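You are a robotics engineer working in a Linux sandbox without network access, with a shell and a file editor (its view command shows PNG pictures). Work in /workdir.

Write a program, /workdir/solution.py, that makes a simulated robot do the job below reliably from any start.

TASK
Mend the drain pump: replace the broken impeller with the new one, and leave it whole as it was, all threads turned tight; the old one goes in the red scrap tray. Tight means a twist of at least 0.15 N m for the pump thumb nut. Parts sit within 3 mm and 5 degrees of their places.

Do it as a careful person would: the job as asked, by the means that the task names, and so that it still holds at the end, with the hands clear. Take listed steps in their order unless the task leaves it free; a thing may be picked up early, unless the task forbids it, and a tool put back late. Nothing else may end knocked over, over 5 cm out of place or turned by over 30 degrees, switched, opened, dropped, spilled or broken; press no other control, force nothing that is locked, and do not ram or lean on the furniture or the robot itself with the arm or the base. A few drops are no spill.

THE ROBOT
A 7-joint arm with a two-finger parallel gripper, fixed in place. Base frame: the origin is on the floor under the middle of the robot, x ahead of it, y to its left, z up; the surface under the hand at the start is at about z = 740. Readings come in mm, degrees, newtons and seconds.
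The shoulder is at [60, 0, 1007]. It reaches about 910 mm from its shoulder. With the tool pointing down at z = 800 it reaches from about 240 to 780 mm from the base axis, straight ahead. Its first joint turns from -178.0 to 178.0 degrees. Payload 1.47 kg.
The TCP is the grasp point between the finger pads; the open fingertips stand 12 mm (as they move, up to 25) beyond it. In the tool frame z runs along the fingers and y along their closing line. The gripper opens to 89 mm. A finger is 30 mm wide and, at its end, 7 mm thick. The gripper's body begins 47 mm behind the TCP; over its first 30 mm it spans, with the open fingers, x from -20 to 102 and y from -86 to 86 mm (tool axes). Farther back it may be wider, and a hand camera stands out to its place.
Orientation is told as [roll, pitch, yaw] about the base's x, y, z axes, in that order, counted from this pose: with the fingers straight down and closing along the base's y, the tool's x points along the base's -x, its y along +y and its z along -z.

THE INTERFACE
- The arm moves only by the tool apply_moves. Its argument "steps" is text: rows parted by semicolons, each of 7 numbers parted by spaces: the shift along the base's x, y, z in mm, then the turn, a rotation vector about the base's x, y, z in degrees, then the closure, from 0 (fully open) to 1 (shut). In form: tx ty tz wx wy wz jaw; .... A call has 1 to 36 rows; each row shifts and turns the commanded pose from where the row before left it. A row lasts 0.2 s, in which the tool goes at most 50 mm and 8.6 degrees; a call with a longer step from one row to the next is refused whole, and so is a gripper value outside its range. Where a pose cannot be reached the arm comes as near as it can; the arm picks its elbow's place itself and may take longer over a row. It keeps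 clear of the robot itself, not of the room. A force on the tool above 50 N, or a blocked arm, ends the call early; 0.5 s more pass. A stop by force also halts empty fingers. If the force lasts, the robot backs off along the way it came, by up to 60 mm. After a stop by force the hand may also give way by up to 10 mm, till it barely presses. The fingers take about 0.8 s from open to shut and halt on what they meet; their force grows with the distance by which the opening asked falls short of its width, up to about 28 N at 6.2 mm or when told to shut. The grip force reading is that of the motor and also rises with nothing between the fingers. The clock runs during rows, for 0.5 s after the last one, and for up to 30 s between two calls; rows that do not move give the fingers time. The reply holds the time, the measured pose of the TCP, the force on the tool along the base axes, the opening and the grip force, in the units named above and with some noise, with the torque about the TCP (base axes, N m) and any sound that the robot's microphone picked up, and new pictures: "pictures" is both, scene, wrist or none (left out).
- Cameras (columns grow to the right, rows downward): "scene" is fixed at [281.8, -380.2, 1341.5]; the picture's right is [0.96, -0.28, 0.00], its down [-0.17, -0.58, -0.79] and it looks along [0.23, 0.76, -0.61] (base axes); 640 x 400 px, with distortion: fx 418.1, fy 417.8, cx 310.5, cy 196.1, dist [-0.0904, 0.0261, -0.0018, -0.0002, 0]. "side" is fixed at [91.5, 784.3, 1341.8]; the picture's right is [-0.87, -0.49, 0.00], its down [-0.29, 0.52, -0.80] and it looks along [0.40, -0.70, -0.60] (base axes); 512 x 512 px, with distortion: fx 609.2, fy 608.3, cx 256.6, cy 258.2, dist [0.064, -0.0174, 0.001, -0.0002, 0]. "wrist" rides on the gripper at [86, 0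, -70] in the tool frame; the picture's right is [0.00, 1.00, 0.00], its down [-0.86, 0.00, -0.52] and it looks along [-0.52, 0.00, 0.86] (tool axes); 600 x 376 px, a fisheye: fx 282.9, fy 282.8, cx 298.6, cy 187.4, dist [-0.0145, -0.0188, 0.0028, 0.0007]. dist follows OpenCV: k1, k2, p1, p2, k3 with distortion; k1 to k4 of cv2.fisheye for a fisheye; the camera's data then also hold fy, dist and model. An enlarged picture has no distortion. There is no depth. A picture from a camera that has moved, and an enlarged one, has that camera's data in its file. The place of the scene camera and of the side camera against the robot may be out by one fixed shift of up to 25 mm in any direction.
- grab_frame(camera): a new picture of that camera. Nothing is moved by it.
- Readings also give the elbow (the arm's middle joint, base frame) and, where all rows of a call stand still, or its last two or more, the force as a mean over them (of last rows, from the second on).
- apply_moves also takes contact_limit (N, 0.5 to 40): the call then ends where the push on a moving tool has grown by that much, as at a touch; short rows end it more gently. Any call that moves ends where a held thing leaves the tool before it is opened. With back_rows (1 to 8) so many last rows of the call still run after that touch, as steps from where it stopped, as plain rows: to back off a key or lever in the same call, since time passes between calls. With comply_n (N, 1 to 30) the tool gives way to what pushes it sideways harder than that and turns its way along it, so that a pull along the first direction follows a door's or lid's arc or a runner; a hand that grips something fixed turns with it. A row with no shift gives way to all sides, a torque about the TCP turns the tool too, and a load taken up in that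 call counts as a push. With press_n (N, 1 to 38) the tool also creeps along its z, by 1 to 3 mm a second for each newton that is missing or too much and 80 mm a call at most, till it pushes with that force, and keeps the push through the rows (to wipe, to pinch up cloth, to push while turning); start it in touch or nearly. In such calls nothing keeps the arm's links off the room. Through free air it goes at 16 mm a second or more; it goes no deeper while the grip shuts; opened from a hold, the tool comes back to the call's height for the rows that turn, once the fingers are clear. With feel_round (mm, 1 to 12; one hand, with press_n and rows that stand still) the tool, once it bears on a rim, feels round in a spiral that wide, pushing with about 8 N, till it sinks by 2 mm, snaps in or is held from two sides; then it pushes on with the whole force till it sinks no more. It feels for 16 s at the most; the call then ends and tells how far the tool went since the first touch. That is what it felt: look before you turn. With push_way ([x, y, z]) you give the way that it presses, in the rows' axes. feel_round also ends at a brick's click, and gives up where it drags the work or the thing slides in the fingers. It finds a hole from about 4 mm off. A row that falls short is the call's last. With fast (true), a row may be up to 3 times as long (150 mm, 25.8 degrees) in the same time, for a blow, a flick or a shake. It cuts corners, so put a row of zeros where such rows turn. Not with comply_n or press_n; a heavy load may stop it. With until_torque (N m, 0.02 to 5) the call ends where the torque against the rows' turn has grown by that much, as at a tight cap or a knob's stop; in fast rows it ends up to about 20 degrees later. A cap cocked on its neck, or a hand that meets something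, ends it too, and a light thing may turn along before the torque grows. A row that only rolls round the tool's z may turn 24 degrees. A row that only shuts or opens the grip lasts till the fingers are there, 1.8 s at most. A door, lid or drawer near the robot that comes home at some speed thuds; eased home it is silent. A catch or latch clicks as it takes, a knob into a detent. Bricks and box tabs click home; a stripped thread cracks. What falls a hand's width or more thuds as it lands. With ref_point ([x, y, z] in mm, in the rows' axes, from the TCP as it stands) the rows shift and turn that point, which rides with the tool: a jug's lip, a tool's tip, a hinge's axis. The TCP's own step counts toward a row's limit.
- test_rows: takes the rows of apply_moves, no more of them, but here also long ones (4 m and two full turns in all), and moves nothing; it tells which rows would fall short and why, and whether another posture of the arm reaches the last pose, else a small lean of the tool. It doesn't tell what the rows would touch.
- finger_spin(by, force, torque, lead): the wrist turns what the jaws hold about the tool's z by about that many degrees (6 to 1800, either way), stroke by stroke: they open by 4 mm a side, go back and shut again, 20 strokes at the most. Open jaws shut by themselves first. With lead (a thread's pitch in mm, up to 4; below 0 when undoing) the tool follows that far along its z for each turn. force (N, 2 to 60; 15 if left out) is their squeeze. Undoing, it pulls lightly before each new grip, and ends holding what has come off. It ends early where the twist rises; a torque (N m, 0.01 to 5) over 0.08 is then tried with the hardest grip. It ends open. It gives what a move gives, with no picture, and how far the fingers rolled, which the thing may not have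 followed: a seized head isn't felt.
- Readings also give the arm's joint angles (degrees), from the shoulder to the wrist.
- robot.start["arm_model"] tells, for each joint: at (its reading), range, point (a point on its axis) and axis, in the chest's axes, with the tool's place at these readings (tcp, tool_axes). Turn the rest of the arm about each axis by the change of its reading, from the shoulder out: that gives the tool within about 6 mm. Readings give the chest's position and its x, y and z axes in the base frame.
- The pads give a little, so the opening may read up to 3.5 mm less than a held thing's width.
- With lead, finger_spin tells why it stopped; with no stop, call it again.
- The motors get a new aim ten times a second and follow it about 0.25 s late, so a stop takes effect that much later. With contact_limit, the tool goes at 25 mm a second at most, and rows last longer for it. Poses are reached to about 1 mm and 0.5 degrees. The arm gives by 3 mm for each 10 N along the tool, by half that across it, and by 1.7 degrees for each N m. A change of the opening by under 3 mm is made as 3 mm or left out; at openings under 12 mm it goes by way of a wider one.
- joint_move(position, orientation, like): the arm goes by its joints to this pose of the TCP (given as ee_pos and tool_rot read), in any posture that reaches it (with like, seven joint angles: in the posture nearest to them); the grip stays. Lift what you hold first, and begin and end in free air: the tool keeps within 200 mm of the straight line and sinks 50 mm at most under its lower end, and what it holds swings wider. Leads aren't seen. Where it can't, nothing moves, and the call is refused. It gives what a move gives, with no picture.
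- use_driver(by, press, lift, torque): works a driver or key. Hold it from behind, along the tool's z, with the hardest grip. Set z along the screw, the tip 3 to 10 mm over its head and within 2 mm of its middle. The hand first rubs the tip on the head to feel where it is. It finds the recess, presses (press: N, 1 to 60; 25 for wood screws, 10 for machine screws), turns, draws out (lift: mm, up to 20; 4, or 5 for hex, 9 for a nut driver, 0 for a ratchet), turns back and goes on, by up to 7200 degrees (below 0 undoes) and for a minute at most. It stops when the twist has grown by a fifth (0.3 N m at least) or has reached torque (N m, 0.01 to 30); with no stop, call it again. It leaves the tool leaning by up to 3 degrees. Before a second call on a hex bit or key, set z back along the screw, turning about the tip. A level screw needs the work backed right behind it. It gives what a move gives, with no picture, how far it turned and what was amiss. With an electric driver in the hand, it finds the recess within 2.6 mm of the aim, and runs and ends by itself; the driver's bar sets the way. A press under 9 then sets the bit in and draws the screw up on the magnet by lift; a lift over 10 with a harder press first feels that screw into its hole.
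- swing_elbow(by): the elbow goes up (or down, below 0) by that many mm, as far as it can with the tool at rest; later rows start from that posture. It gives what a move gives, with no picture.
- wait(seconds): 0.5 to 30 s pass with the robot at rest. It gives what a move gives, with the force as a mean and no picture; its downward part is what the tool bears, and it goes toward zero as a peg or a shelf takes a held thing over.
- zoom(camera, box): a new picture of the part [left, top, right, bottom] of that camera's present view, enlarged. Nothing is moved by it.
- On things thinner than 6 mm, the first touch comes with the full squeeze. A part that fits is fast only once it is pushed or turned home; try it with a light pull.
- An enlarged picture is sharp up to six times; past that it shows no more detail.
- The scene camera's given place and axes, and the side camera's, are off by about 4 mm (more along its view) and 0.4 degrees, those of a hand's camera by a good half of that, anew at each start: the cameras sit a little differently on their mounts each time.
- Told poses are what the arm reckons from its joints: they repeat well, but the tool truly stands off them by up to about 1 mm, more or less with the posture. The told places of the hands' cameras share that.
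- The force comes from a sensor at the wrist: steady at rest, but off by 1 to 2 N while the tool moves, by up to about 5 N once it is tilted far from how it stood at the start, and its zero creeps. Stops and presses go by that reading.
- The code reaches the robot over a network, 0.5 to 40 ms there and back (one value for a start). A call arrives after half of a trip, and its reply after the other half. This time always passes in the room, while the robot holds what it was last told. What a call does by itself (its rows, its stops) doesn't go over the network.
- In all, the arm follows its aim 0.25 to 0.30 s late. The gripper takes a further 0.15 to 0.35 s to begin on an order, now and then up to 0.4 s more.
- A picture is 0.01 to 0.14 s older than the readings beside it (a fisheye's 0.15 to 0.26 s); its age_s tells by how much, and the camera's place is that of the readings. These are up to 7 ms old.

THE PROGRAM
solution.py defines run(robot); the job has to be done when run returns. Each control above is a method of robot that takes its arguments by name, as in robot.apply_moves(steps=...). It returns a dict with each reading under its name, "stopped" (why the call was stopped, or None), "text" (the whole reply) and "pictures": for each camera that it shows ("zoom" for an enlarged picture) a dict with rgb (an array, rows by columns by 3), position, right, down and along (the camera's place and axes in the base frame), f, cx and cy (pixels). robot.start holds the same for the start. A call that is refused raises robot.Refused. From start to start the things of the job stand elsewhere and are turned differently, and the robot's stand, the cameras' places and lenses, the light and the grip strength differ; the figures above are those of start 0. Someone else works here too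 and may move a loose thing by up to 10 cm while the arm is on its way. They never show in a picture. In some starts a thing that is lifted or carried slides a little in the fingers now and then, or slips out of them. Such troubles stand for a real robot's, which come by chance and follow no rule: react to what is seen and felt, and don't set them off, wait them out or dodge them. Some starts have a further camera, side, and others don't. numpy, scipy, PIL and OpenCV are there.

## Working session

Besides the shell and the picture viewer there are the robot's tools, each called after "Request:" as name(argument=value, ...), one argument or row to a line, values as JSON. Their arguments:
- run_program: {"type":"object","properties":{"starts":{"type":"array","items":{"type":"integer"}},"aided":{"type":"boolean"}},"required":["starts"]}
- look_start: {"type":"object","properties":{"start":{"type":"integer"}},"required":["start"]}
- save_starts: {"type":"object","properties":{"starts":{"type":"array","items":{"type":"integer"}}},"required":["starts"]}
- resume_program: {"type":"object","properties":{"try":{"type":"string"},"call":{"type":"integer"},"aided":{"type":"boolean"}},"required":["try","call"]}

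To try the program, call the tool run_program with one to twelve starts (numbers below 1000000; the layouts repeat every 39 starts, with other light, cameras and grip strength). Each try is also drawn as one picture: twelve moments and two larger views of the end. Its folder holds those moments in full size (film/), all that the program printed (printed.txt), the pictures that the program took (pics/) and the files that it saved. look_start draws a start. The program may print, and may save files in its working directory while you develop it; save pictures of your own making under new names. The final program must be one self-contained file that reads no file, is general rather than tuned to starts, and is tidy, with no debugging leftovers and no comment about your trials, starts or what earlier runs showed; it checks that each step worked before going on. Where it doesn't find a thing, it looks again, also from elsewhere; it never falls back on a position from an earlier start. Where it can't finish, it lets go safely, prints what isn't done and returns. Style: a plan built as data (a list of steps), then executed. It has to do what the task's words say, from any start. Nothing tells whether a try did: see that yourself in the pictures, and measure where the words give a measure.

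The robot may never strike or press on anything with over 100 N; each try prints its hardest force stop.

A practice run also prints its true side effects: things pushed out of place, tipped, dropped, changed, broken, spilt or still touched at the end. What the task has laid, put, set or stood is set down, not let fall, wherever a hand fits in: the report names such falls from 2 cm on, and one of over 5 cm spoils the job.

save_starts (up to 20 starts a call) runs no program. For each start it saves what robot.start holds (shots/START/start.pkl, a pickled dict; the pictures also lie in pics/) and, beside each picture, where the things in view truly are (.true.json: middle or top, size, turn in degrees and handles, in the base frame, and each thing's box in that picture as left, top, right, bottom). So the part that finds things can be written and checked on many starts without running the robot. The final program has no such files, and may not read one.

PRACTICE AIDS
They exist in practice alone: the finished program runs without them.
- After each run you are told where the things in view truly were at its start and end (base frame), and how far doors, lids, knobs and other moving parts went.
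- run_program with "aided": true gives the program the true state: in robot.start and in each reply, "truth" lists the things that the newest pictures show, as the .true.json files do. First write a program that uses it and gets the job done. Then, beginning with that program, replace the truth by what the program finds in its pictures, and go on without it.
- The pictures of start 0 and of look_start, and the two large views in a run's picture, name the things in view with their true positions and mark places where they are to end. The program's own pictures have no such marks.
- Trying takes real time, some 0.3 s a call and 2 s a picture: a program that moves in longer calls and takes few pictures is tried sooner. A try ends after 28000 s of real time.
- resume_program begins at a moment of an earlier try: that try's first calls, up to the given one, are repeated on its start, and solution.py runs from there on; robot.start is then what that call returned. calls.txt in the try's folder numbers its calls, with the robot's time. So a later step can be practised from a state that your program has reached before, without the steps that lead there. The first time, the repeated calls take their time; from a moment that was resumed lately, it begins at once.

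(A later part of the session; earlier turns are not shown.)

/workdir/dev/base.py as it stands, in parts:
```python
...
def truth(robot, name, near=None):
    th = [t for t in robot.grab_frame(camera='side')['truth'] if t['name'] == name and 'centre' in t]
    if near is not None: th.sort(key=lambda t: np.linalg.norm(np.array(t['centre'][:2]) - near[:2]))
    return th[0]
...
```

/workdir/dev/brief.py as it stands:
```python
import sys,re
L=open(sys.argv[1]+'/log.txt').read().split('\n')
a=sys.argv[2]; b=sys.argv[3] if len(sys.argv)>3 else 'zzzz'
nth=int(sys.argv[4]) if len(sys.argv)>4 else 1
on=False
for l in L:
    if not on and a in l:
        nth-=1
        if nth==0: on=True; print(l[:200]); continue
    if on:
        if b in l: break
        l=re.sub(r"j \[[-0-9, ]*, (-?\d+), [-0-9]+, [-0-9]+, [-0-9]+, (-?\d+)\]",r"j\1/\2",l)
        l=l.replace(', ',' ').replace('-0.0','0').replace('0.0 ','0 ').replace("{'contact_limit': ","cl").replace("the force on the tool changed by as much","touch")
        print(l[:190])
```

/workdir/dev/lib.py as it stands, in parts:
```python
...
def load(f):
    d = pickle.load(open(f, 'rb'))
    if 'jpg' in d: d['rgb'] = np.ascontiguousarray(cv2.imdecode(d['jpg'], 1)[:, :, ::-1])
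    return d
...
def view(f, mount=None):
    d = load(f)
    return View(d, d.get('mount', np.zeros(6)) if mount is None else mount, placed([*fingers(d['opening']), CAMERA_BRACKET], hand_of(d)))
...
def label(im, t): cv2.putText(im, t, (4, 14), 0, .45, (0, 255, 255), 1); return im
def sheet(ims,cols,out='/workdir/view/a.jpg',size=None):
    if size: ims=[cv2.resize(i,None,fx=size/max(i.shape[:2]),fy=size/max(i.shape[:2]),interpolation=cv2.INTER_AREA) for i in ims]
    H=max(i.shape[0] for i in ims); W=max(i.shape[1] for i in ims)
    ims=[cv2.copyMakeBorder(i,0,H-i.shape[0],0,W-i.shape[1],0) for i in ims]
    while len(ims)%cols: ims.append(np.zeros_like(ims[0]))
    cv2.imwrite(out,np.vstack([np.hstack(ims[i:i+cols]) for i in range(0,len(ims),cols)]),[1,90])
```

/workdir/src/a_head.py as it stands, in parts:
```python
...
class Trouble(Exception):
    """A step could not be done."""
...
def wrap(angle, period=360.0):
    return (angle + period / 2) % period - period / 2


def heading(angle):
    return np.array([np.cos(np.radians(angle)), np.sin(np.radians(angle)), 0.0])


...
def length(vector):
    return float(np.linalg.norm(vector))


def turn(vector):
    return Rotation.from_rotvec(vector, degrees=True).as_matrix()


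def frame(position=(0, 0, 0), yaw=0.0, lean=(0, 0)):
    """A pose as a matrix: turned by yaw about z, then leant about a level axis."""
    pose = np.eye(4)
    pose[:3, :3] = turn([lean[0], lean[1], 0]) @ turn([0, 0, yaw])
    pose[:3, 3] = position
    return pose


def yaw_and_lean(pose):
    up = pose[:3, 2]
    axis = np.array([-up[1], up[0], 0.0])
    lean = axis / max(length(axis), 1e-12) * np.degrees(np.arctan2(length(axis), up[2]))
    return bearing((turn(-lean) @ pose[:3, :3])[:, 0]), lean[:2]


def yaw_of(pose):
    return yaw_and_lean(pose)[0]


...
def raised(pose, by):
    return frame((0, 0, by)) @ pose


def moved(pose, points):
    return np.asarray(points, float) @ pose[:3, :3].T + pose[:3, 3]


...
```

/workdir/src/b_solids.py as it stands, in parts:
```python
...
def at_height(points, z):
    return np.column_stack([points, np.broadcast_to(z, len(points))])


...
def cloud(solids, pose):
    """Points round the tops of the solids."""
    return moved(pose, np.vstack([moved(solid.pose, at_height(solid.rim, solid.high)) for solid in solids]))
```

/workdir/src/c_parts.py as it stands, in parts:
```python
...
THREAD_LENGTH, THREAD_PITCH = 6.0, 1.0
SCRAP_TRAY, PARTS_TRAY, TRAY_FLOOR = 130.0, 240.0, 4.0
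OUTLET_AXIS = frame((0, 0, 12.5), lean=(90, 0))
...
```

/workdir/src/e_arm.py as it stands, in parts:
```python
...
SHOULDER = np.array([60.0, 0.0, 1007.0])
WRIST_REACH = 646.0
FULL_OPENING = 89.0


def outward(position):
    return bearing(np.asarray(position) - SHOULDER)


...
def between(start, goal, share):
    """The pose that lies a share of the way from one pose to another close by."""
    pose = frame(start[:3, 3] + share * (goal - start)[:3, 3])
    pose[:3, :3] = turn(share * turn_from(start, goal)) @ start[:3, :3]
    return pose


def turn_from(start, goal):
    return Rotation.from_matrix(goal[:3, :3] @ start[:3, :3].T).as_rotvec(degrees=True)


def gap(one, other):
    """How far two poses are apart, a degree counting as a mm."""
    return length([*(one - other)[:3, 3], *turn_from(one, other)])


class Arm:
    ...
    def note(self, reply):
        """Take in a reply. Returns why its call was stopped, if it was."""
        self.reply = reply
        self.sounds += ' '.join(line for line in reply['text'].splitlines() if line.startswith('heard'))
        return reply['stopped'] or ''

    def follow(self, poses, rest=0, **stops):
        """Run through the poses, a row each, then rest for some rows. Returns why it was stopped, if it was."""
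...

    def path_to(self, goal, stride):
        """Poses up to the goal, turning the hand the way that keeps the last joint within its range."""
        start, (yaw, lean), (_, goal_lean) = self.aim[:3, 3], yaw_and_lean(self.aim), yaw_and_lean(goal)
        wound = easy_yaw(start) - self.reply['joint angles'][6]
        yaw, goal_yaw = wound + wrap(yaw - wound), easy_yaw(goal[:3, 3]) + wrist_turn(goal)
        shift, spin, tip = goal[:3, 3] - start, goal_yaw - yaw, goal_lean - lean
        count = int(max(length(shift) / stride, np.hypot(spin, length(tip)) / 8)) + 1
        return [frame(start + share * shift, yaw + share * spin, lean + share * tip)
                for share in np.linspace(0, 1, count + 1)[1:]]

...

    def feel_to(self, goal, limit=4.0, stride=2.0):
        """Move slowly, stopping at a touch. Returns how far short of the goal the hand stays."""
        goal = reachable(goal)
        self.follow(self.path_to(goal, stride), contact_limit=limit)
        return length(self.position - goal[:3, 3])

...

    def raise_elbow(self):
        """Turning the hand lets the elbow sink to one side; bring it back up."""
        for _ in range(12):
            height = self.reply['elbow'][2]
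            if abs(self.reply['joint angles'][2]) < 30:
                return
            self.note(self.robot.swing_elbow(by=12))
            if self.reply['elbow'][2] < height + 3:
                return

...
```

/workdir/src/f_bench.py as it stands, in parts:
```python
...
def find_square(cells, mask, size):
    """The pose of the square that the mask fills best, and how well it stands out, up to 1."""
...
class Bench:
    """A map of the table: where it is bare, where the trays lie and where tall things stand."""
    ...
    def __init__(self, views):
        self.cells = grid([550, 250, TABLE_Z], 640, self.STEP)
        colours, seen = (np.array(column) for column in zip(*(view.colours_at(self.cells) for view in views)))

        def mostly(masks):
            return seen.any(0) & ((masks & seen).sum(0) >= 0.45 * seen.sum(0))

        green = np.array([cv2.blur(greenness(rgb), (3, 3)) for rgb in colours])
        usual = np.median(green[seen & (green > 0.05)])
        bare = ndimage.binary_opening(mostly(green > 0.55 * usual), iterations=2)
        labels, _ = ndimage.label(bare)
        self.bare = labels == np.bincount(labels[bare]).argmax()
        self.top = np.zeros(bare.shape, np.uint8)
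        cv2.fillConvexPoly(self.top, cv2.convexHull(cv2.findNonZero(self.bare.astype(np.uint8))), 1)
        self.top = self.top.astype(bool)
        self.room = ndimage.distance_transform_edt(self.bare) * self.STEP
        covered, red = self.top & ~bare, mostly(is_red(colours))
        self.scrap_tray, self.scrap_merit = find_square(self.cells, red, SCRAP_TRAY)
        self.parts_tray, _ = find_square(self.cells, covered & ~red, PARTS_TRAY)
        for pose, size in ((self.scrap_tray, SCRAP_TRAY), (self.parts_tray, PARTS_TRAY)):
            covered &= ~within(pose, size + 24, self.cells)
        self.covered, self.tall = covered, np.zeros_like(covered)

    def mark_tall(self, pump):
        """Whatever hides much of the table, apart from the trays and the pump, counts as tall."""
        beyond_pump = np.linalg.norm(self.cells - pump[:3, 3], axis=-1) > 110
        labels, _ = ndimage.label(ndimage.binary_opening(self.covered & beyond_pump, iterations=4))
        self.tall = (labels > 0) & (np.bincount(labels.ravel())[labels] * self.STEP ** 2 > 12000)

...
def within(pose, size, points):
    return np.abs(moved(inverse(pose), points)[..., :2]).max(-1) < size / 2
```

```bash
cd /workdir && grep -n "# tighten\|# screw_down" runs/024_start46/log.txt; grep "finger_spin" runs/024_start46/log.txt | sed -e 's/.*op /op /' | cut -c1-200; python3 dev/brief.py runs/024_start46 "# tighten" "# tighten" | grep -v "PIC\|fit\|search" | sed -e 's/ -> \[[^]]*\]//' | cut -c1-200 | head -32;  grep -n "finger_spin" -A3 runs/024_start46/calls.txt | head -12 | cut -c1-300
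```

```text
530:# screw_down ['first nut']
672:# screw_down ['second nut']
766:# tighten ['first nut']
798:# tighten ['second nut']
op 35.1 j [24, 0, 14, 134, 0, 46, 62] ['fingers rolled: 60.0', 'strokes: 3']
op 35.1 j [23, 0, 15, 134, 0, 46, 67] ['fingers rolled: 60.0', 'strokes: 3']
op 35.1 j [22, 0, 16, 134, 0, 46, 4] ['fingers rolled: 1.0', 'strokes: 2', 'stopped: the twist at the wrist rose to the torque asked for']
op 35.5 j [16, -8, 10, 143, 2, 45, -1] ['fingers rolled: 0.0', 'strokes: 2', 'stopped: the twist at the wrist rose to the torque asked for']
# tighten ['first nut']
  t846.4 1x [0 0 0 0 0 0.0] j0.55  [0.2 0 116.1] F [04 -0.13 -0.27] T [0.02 03 01] op 39.2 j18/86 
  t847.1 1x [0 0 12.7 0 0 0.0] j0.55  [0.2 0 116.1] F [-0.1 0 -0.1] T [0 05 0.0] op 39.2 j18/85 
  t852.7 25x [-12.7 99.6 0 0.3 0 192.3] j0.55  [0 -0.2 -51.8] F [0 -0.2 0.1] T [0.04 03 0.0] op 39.2 j12/-91 
  t853.9 3x [0 0 -7.9 0 0 0.0] j0.55  [0 -0.2 -52.0] F [04 -0.14 -0.2] T [0.01 04 0.0] op 39.2 j12/-90 
# measure_pump []
    PUMP [401.96 213.17 740.09] -82.94 True 
  t855.0 2x [0.4 0.3 -8.0 0 0 0.0] j0.55  [0 -0.2 -52.0] F [-0.1 -0.3 0.0] T [0.03 05 0.0] op 39.2 j12/-90 
  t856.9 7x [0 0 -20.1 0 0 0.0] j0.55 cl5.0} [0 -0.2 -52.0] F [-0.1 -0.2 -0.1] T [0.03 06 0.01] op 39.2 j12/-90 
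  t858.3 1x [0 0 0 0 0 0.0] j1.00  [0 0 -51.9] F [-1.01 -0.88 0.29] T [0.05 -0.1 05] op 23.7 j12/-90 
  t859.5 3x [0 0 0 0 0 0.0] j1.00  [0 0 -51.9] F [-2.32 -1.59 0.48] T [05 02 01] op 23.7 j12/-90 
  t860.9 4x [0 0 0 0 -0.1 -90.0] j1.00  [0.1 0.1 -141.7] F [-0.2 0 -0.1] T [0.03 09 0.08] op 23.7 j13/0 
  t877.0 finger_spin {'by': 60 'force': 28 'torque': 0.2 'lead': 1.0} [0 0 156.0] F [0.06 -0.2 05] T [0.03 04 0.0] op 35.1 j14/62 ['fingers rolled: 60.0' 'strokes: 3']
  t878.3 1x [0 0 0 0 0 0.0] j0.63  [0 0 156.0] F [0.03 -0.14 05] T [0.01 03 0.0] op 32.6 j14/62 
  t880.2 7x [0 0 0 0 0 151.8] j0.63  [-0.2 0 -51.7] F [0.3 -0.1 0.0] T [0.02 0 02] op 32.6 j14/-90 
  t881.0 1x [-1.5 1.2 1.2 0 0 0.2] j0.63  [-0.1 0 -52.0] F [-0.2 0 0.1] T [0.01 06 01] op 32.6 j14/-90 
  t882.2 1x [0 0 0 0 0 0.0] j1.00  [-0.2 0 -51.7] F [-0.5 -0.29 0.12] T [0.04 02 0.05] op 23.7 j14/-90 
  t883.4 3x [0 0 0 0 0 0.0] j1.00  [-0.2 0 -51.7] F [-1.11 -0.51 0.31] T [02 0.07 0.04] op 23.7 j14/-90 
  t884.8 4x [0 0 0 0 0 -90.0] j1.00  [-0.1 0.1 -141.6] F [2.3 0.4 0.0] T [0.04 02 0.07] op 23.7 j14/-1 
  t900.1 finger_spin {'by': 60 'force': 28 'torque': 0.2 'lead': 1.0} [0 0.1 151.3] F [05 -0.19 -0.17] T [0.02 05 01] op 35.1 j15/67 ['fingers rolled: 60.0' 'strokes: 
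  t901.4 1x [0 0 0 0 0 0.0] j0.63  [0 0.1 151.3] F [05 -0.16 -0.18] T [0.03 03 01] op 32.6 j15/67 
  t903.4 7x [0 0 0 -0.2 0.1 156.6] j0.63  [-0.1 -0.3 -51.7] F [0.2 0.2 -0.1] T [01 03 01] op 32.6 j15/-90 
  t904.2 1x [-0.4 0.8 0.8 0 0.1 0.1] j0.63  [0 -0.3 -51.8] F [0.2 0 -0.3] T [0.01 01 0.0] op 32.6 j15/-90 
  t905.6 1x [0 0 0 0 0 0.0] j1.00  [-0.1 -0.3 -51.8] F [-0.74 -0.74 02] T [03 0.07 06] op 23.7 j15/-90 
  t906.7 3x [0 0 0 0 0 0.0] j1.00  [-0.1 -0.2 -51.8] F [-1.92 -1.62 01] T [0.11 0 03] op 23.7 j15/-90 
  t908.2 4x [0 0 0 0 0 -90.0] j1.00  [0.1 -0.2 -141.8] F [0.9 -2.5 -0.2] T [0.01 05 0.06] op 23.7 j15/0 
  t920.2 finger_spin {'by': 60 'force': 28 'torque': 0.2 'lead': 1.0} [0 -0.1 -146.0] F [-0.13 06 09] T [0 05 01] op 35.1 j16/4 ['fingers rolled: 1.0' 'strokes: 2' 'st
# release ['first nut']
  t921.4 1x [0 0 0 0 0 0.0] j0.55  [0 -0.1 -146.0] F [-0.12 -0.14 06] T [0.01 04 01] op 39.2 j16/4 
  t923.1 6x [0 0 26.0 0 0 0.0] j0.55 cl8.0} [0 -0.1 -146.0] F [-0.1 0 -0.2] T [0 07 01] op 39.2 j15/3 
579:579 877.0 s finger_spin
580-580 878.3 s apply_moves
581-581 880.2 s apply_moves
582-582 881.0 s apply_moves
--
586:586 900.1 s finger_spin
587-587 901.4 s apply_moves
588-588 903.4 s apply_moves
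589-589 904.2 s apply_moves
--
593:593 920.2 s finger_spin
594-594 921.4 s apply_moves
```

```bash
cd /workdir && sed -n 530,815p runs/024_start46/log.txt | grep "until_torque\|PIC\|^# \(screw\|tight\)" | sed -e 's/ -> \[[^]]*, \([0-9.]*\)\]/ z\1/; s/, / /g; s/ j \[[^]]*\]//; s/ op [0-9.]*//; s/mot(.*cov([^)]*)//; s/new([^)]*)//; s/bro([^)]*)//' | cut -c1-170 | head -24;  grep PIC runs/024_start46/log.txt | sed -n '7p;$p'
```

```text
# screw_down ['first nut']
  PIC v041 zoom   nut(395,262,856 y-111 t0) nut(522,282,750 y-79 t0) 
  t571.4 8x [0.0 0.0 -0.5 0.2 -0.0 -180.0] j1.00 {'until_torque': 0.12} z876.8 [0.1 0.2 128.3] F [-3.3 -3.3 3.3] T [-0.01 0.02 0.03] 
  t581.8 8x [0.0 0.0 -0.5 0.0 0.0 -180.0] j1.00 {'until_torque': 0.12} z876.2 [-0.1 0.1 128.2] F [-4.2 -3.4 3.5] T [0.03 -0.06 0.02] 
  t592.2 8x [0.0 0.0 -0.5 0.0 0.0 -180.0] j1.00 {'until_torque': 0.12} z875.4 [-0.2 0.2 128.0] F [-3.0 -4.0 3.9] T [0.04 -0.02 0.02] 
  t602.3 8x [0.0 0.0 -0.5 0.0 0.0 -180.0] j1.00 {'until_torque': 0.12} z874.3 [-0.1 0.0 127.9] F [-3.4 -4.1 3.8] T [0.03 -0.02 0.01] 
  t612.1 8x [0.0 0.0 -0.5 0.0 0.0 -180.0] j1.00 {'until_torque': 0.12} z873.8 [0.1 0.1 128.4] F [-2.7 -3.5 3.1] T [-0.01 -0.04 0.02] 
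  t622.3 8x [0.0 0.0 -0.5 0.0 0.0 -180.0] j1.00 {'until_torque': 0.12} z873.5 [-0.2 0.0 127.7] F [-3.2 -3.5 3.5] T [-0.01 -0.04 0.02] 
  t633.1 8x [0.0 0.0 -0.5 0.0 0.0 -180.0] j1.00 {'until_torque': 0.12} z872.0 [-0.2 0.0 127.9] F [-3.0 -3.3 3.3] T [0.04 -0.05 0.02] 
  t643.3 8x [0.0 0.0 -0.5 0.0 0.0 -180.0] j1.00 {'until_torque': 0.12} z871.5 [-0.2 -0.1 128.0] F [-2.3 -5.4 3.9] T [0.04 -0.08 0.02] 
  t653.4 8x [0.0 0.0 -0.5 0.0 0.0 -180.0] j1.00 {'until_torque': 0.12} z871.1 [-0.2 -0.1 128.4] F [-2.8 -3.9 2.9] T [0.03 -0.05 0.02] 
  t663.4 8x [0.0 0.0 -0.5 0.0 0.0 -180.0] j1.00 {'until_torque': 0.12} z869.8 [0.0 0.2 128.0] F [-2.9 -3.1 2.8] T [0.09 -0.07 0.02] 
  t674.0 8x [0.0 0.0 -0.5 0.0 0.0 -180.0] j1.00 {'until_torque': 0.12} z869.3 [-0.2 -0.1 128.2] F [-3.3 -3.8 3.8] T [0.03 -0.06 0.01] 
  t684.1 8x [0.0 0.0 -0.5 0.0 0.0 -180.0] j1.00 {'until_torque': 0.12} z872.9 [-0.1 0.4 127.6] F [-0.6 -2.1 3.1] T [0.01 -0.05 0.1] 
  t692.2 8x [0.0 0.0 -0.5 0.0 0.0 -180.0] j1.00 {'until_torque': 0.12} z871.8 [0.1 0.1 -58.4] F [-0.7 0.3 0.2] T [0.03 -0.01 -0.04] ['stopped in row 2: the torque grew by
  PIC v042 zoom   nut(396,262,850 y-104 t0) nut(522,282,750 y-79 t0) 
  PIC v043 zoom   nut(396,262,850 y-104 t0) nut(522,282,750 y-79 t0) 
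  PIC v044 zoom   nut(396,262,850 y-104 t0) nut(409,164,876 y-79 t0) 
  PIC v045 zoom   nut(396,262,850 y-104 t0) nut(409,164,876 y-79 t0) 
  PIC v046 zoom   nut(396,262,850 y-104 t0) nut(409,164,876 y-79 t0) 
# screw_down ['second nut']
  PIC v047 zoom   nut(396,262,850 y-104 t0) nut(409,163,856 y-79 t0) 
  t734.8 8x [0.0 0.0 -0.5 0.0 0.0 -180.0] j1.00 {'until_torque': 0.12} z878.1 [0.0 0.0 114.9] F [-0.5 -0.4 2.5] T [0.02 0.0 0.03] 
  t744.6 8x [0.0 0.0 -0.5 0.0 0.0 -180.0] j1.00 {'until_torque': 0.12} z877.7 [-0.1 0.1 114.9] F [1.9 -1.8 4.2] T [-0.03 0.03 0.03] 
  PIC v006 wrist mot(403,213,797 y-82 t0) hou(391,211,818 y-82 t0) cov(403,213,851 y-82 t0) new(447,496,755 y160 t0) nut(396,263,850 y-82 t0) nut(410,163,850 y-82 t0)
  PIC v049 zoom mot(402,213,797 y-83 t0) hou(390,211,818 y-82 t0) cov(402,213,851 y-83 t0) new(402,213,819 y97 t0) nut(396,262,850 y-132 t0) nut(408,163,850 y-81 t0) bro(428,28,755 y-180 t0)
```

```bash
cd /workdir && cp -r src src_v1 && python3 - <<'E'
import re
def sub(f, a, b, n=1):
    s=open(f).read(); assert s.count(a)>=1, (f,a); assert n==0 or s.count(a)==n, (f,a,s.count(a)); open(f,'w').write(s.replace(a,b))
sub('src/a_head.py','''def turn(vector):''','''def apart(points, place):
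    """The level distance of each point from a place."""
    return np.linalg.norm(np.subtract(points, place)[..., :2], axis=-1)


def turn(vector):''')
sub('src/b_solids.py','''    """Points round the tops of the solids."""
    return moved(pose, np.vstack([moved(solid.pose, at_height(solid.rim, solid.high)) for solid in solids]))''',
'''    """Points round both ends of the solids."""
    rims = [moved(solid.pose, at_height(solid.rim, z)) for solid in solids for z in (solid.low, solid.high)]
    return moved(pose, np.vstack(rims))''')
sub('src/c_parts.py','SCRAP_TRAY, PARTS_TRAY, TRAY_FLOOR = 130.0, 240.0, 4.0','SCRAP_TRAY, PARTS_TRAY, TRAY_FLOOR, TRAY_RIM = 130.0, 240.0, 4.0, 14.0')
sub('src/e_arm.py','''    def raise_elbow(self):
        """Turning the hand lets the elbow sink to one side; bring it back up."""
        for _ in range(12):''','''    def right_posture(self):
        """Turning the hand lets the elbow sink to one side, and leaning it may turn the wrist over; undo both."""
        if abs(self.reply['joint angles'][4]) > 100:
            self.follow(self.path_to(raised(self.aim, max(0, HIGH_UP - self.aim[2, 3])), 40.0))
            side = outward(self.position)
            place = [*(SHOULDER + 420 * heading(side))[:2], HIGH_UP]
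            like = [side, 10, 0, 90, 0, 80, 0]
            self.note(self.robot.joint_move(position=place, orientation=[0, 0, wrap(side - 180)], like=like))
            self.aim = self.hand
        for _ in range(12):''')
sub('src/e_arm.py','FULL_OPENING = 89.0','FULL_OPENING = 89.0\nHIGH_UP = 1090.0')
sub('src/e_arm.py','''    def path_to(self, goal, stride):
        """Poses up to the goal, turning the hand the way that keeps the last joint within its range."""
        start, (yaw, lean), (_, goal_lean) = self.aim[:3, 3], yaw_and_lean(self.aim), yaw_and_lean(goal)
''','''    def resume_aim(self):
        """With open fingers, draw the commanded position halfway to the measured one."""
        self.aim = frame((self.hand - self.aim)[:3, 3] / 2) @ self.aim

    def path_to(self, goal, stride):
        """Poses up to the goal, turning the hand the way that keeps the last joint within its range."""
        start, (yaw, lean), (_, goal_lean) = self.aim[:3, 3], yaw_and_lean(self.aim), yaw_and_lean(goal)
''')
sub('src/e_arm.py','''    def feel_to(self, goal,''','''    def go_through(self, poses, stride=30.0):
        """Move through free air by way of poses that lie close together."""
        steps = []
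        for start, end in zip([self.aim, *poses], map(reachable, poses)):
            start = steps[-1] if steps else start
            count = int(max(length((end - start)[:3, 3]) / stride, length(turn_from(start, end)) / 8.3)) + 1
            steps += [between(start, end, share) for share in np.linspace(0, 1, count + 1)[1:]]
        self.follow(steps, rest=1)
        if gap(self.hand, steps[-1]) > 5:
            raise Trouble(f'the hand did not get to {np.round(steps[-1][:3, 3])}')

    def feel_to(self, goal,''')
sub('src/f_bench.py','''        self.room = ndimage.distance_transform_edt(self.bare) * self.STEP
''','''        self.inland = ndimage.distance_transform_edt(self.top) * self.STEP
''')
sub('src/f_bench.py','''        self.parts_tray, _ = find_square(self.cells, covered & ~red, PARTS_TRAY)
''','''        self.parts_tray, merit = find_square(self.cells, covered & ~red, PARTS_TRAY)
        self.in_tray = within(self.parts_tray, PARTS_TRAY - 24, self.cells) & (merit > 0.6)
        self.room = ndimage.distance_transform_edt(self.bare | self.in_tray) * self.STEP
''')
sub('src/f_bench.py','beyond_pump = np.linalg.norm(self.cells - pump[:3, 3], axis=-1) > 110','beyond_pump = apart(self.cells, pump[:3, 3]) > 110')
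E
cat > /tmp/t.py <<'E'
exec(open('/workdir/dev/lib.py').read())
ims=[]
for d in sorted(glob.glob('/workdir/runs/024_*')):
    vs=[view(d+'/v%03d.pkl'%i) for i in range(6)]
    T=json.load(open(d+'/truth.json')); t0={t['name']:t for f in range(6) for t in load(d+'/v%03d.pkl'%f)['truth']}
    b=Bench(vs); pump=frame([*t0['pump motor']['centre'][:2],740]); b.mark_tall(pump)
    print(d[-7:], np.round(b.parts_tray[:2,3]-t0['parts tray']['centre'][:2]), round(wrap(yaw_of(b.parts_tray)-t0['parts tray']['yaw'],90)), b.in_tray.any(), np.round(b.scrap_tray[:2,3]-t0['red scrap tray']['centre'][:2]), round(b.scrap_merit,2))
    im=np.zeros(b.bare.shape+(3,),np.uint8); im[b.top]=60; im[b.bare]=(80,160,80); im[b.in_tray]=(150,150,150); im[b.tall]=(0,0,200)
    r=apart(b.cells,SHOULDER); im[(abs(r-695)<2)|(abs(r-330)<2)]=(255,255,0)
    for n,c in (('new impeller',(255,255,255)),('pump motor',(255,0,0)),('red scrap tray',(0,128,255))):
        p=((np.array(t0[n]['centre'][:2])-b.cells[0,0,:2])/4).astype(int); cv2.circle(im,tuple(map(int,p)),5,c,-1)
    ims.append(label(im[:,60:].copy(),d[-2:]))
sheet(ims,4)
E
python3 /tmp/t.py
```

```text
Traceback (most recent call last):
  File "/tmp/t.py", line 7, in <module>
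    print(d[-7:], np.round(b.parts_tray[:2,3]-t0['parts tray']['centre'][:2]), round(wrap(yaw_of(b.parts_tray)-t0['parts tray']['yaw'],90)), b.in_tray.any(), np.round(b.scrap_tray[:2,3]-t0['red scrap tray']['centre'][:2]), round(b.scrap_merit,2))
                                                                                                                                                                                          ~~~~~~~~~~~~~~~~~~~~^^^^^^^^^^
KeyError: 'centre'
```

View /workdir/view/a.jpg

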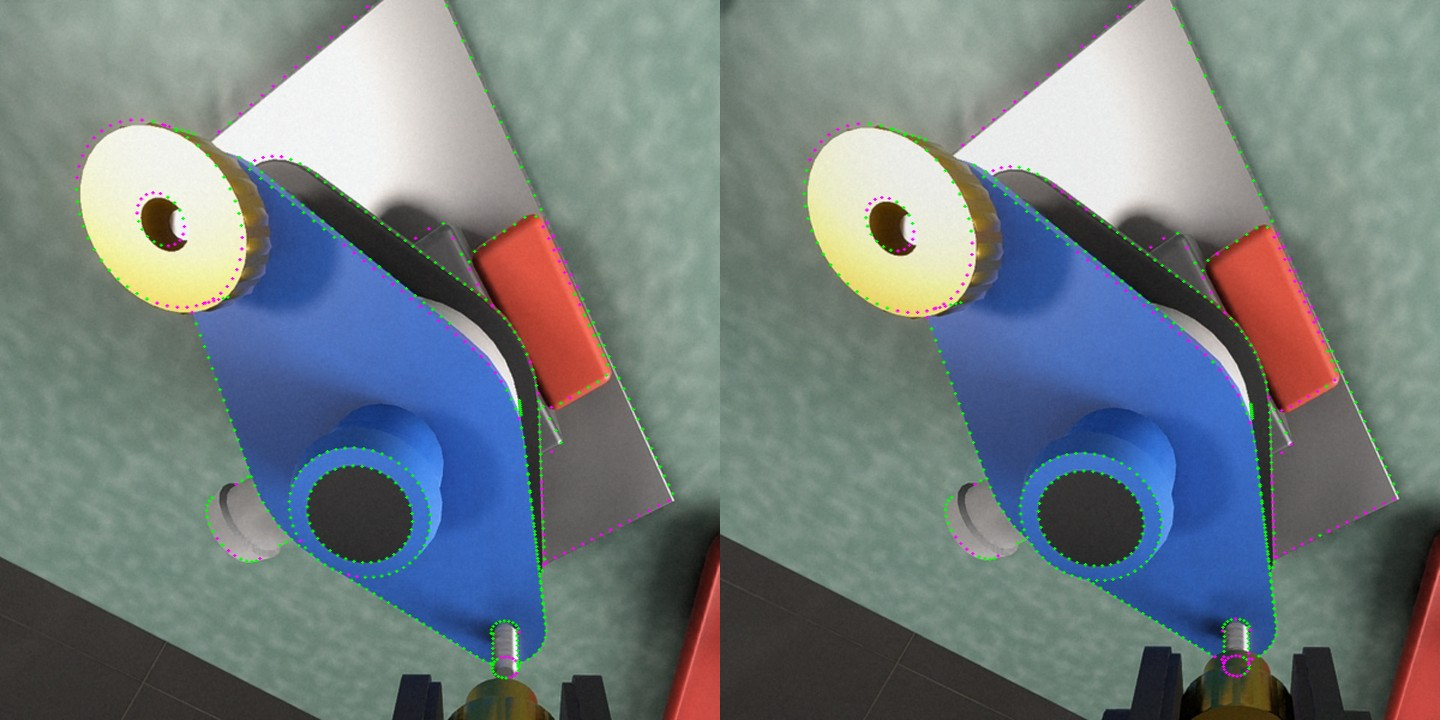

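```bash
cd /workdir && python3 - <<'E'
exec(open('/workdir/dev/lib.py').read())
for t in load('runs/024_start41/v002.pkl')['truth']: print({k:v for k,v in t.items() if k!='box'})
E
sed -i "s/t0={t\['name'\]:t for/t0={t['name']:{'centre':t.get('top'),**t} for/" /tmp/t.py; python3 /tmp/t.py
```

```text
{'name': 'pump motor', 'centre': [527.0, 365.0, 797.0], 'size': [170.0, 110.0, 115.0], 'yaw': -139.0, 'tilt': 0, 'foot_top_z': [740.0, 855.0]}
{'name': 'pump housing', 'centre': [519.0, 375.0, 818.0], 'size': [118.0, 83.0, 32.0], 'yaw': -139.0, 'tilt': 0, 'foot_top_z': [802.0, 834.0]}
{'name': 'pump cover', 'centre': [527.0, 366.0, 851.0], 'size': [120.0, 58.0, 34.0], 'yaw': -139.0, 'tilt': 0, 'foot_top_z': [834.0, 868.0]}
{'name': 'new impeller', 'centre': [600.0, 654.0, 755.0], 'size': [40.0, 40.0, 23.0], 'yaw': -34.0, 'tilt': 0, 'foot_top_z': [744.0, 767.0]}
{'name': 'pump thumb nut', 'centre': [565.0, 399.0, 850.0], 'size': [24.0, 24.0, 21.0], 'yaw': -139.0, 'tilt': 0, 'foot_top_z': [840.0, 861.0]}
{'name': 'pump thumb nut', 'centre': [490.0, 332.0, 850.0], 'size': [24.0, 24.0, 21.0], 'yaw': -139.0, 'tilt': 0, 'foot_top_z': [840.0, 861.0]}
{'name': 'red scrap tray', 'top': [543.0, 133.0, 744.0], 'size': [124.0, 124.0], 'yaw': -112.0}
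{'name': 'red scrap tray', 'centre': [543.0, 133.0, 747.0], 'size': [130.0, 130.0, 14.0], 'yaw': -112.0, 'tilt': 0, 'foot_top_z': [740.0, 754.0]}
start39 [-1.  7.] -1 True [ 0. -3.] 0.94
start41 [2. 7.] -1 True [-1.  1.] 0.93
start43 [-1.  9.] -1 True [3. 4.] 0.93
start45 [4. 9.] 0 True [7. 2.] 0.94
start46 [2. 7.] 1 True [-2. -1.] 0.95
start47 [7. 8.] 1 True [ 8. -2.] 0.9
start48 [1. 1.] -2 True [-1. -5.] 0.87
start49 [ 7. 11.] -1 True [7. 0.] 0.95
start50 [-3. 12.] 1 True [ 1. -4.] 0.92
start51 [-3.  8.] 0 True [-4. -3.] 0.82
start62 [0. 0.] 2 True [0. 1.] 0.96
start70 [ 5. 30.] -1 True [4. 2.] 0.9
```

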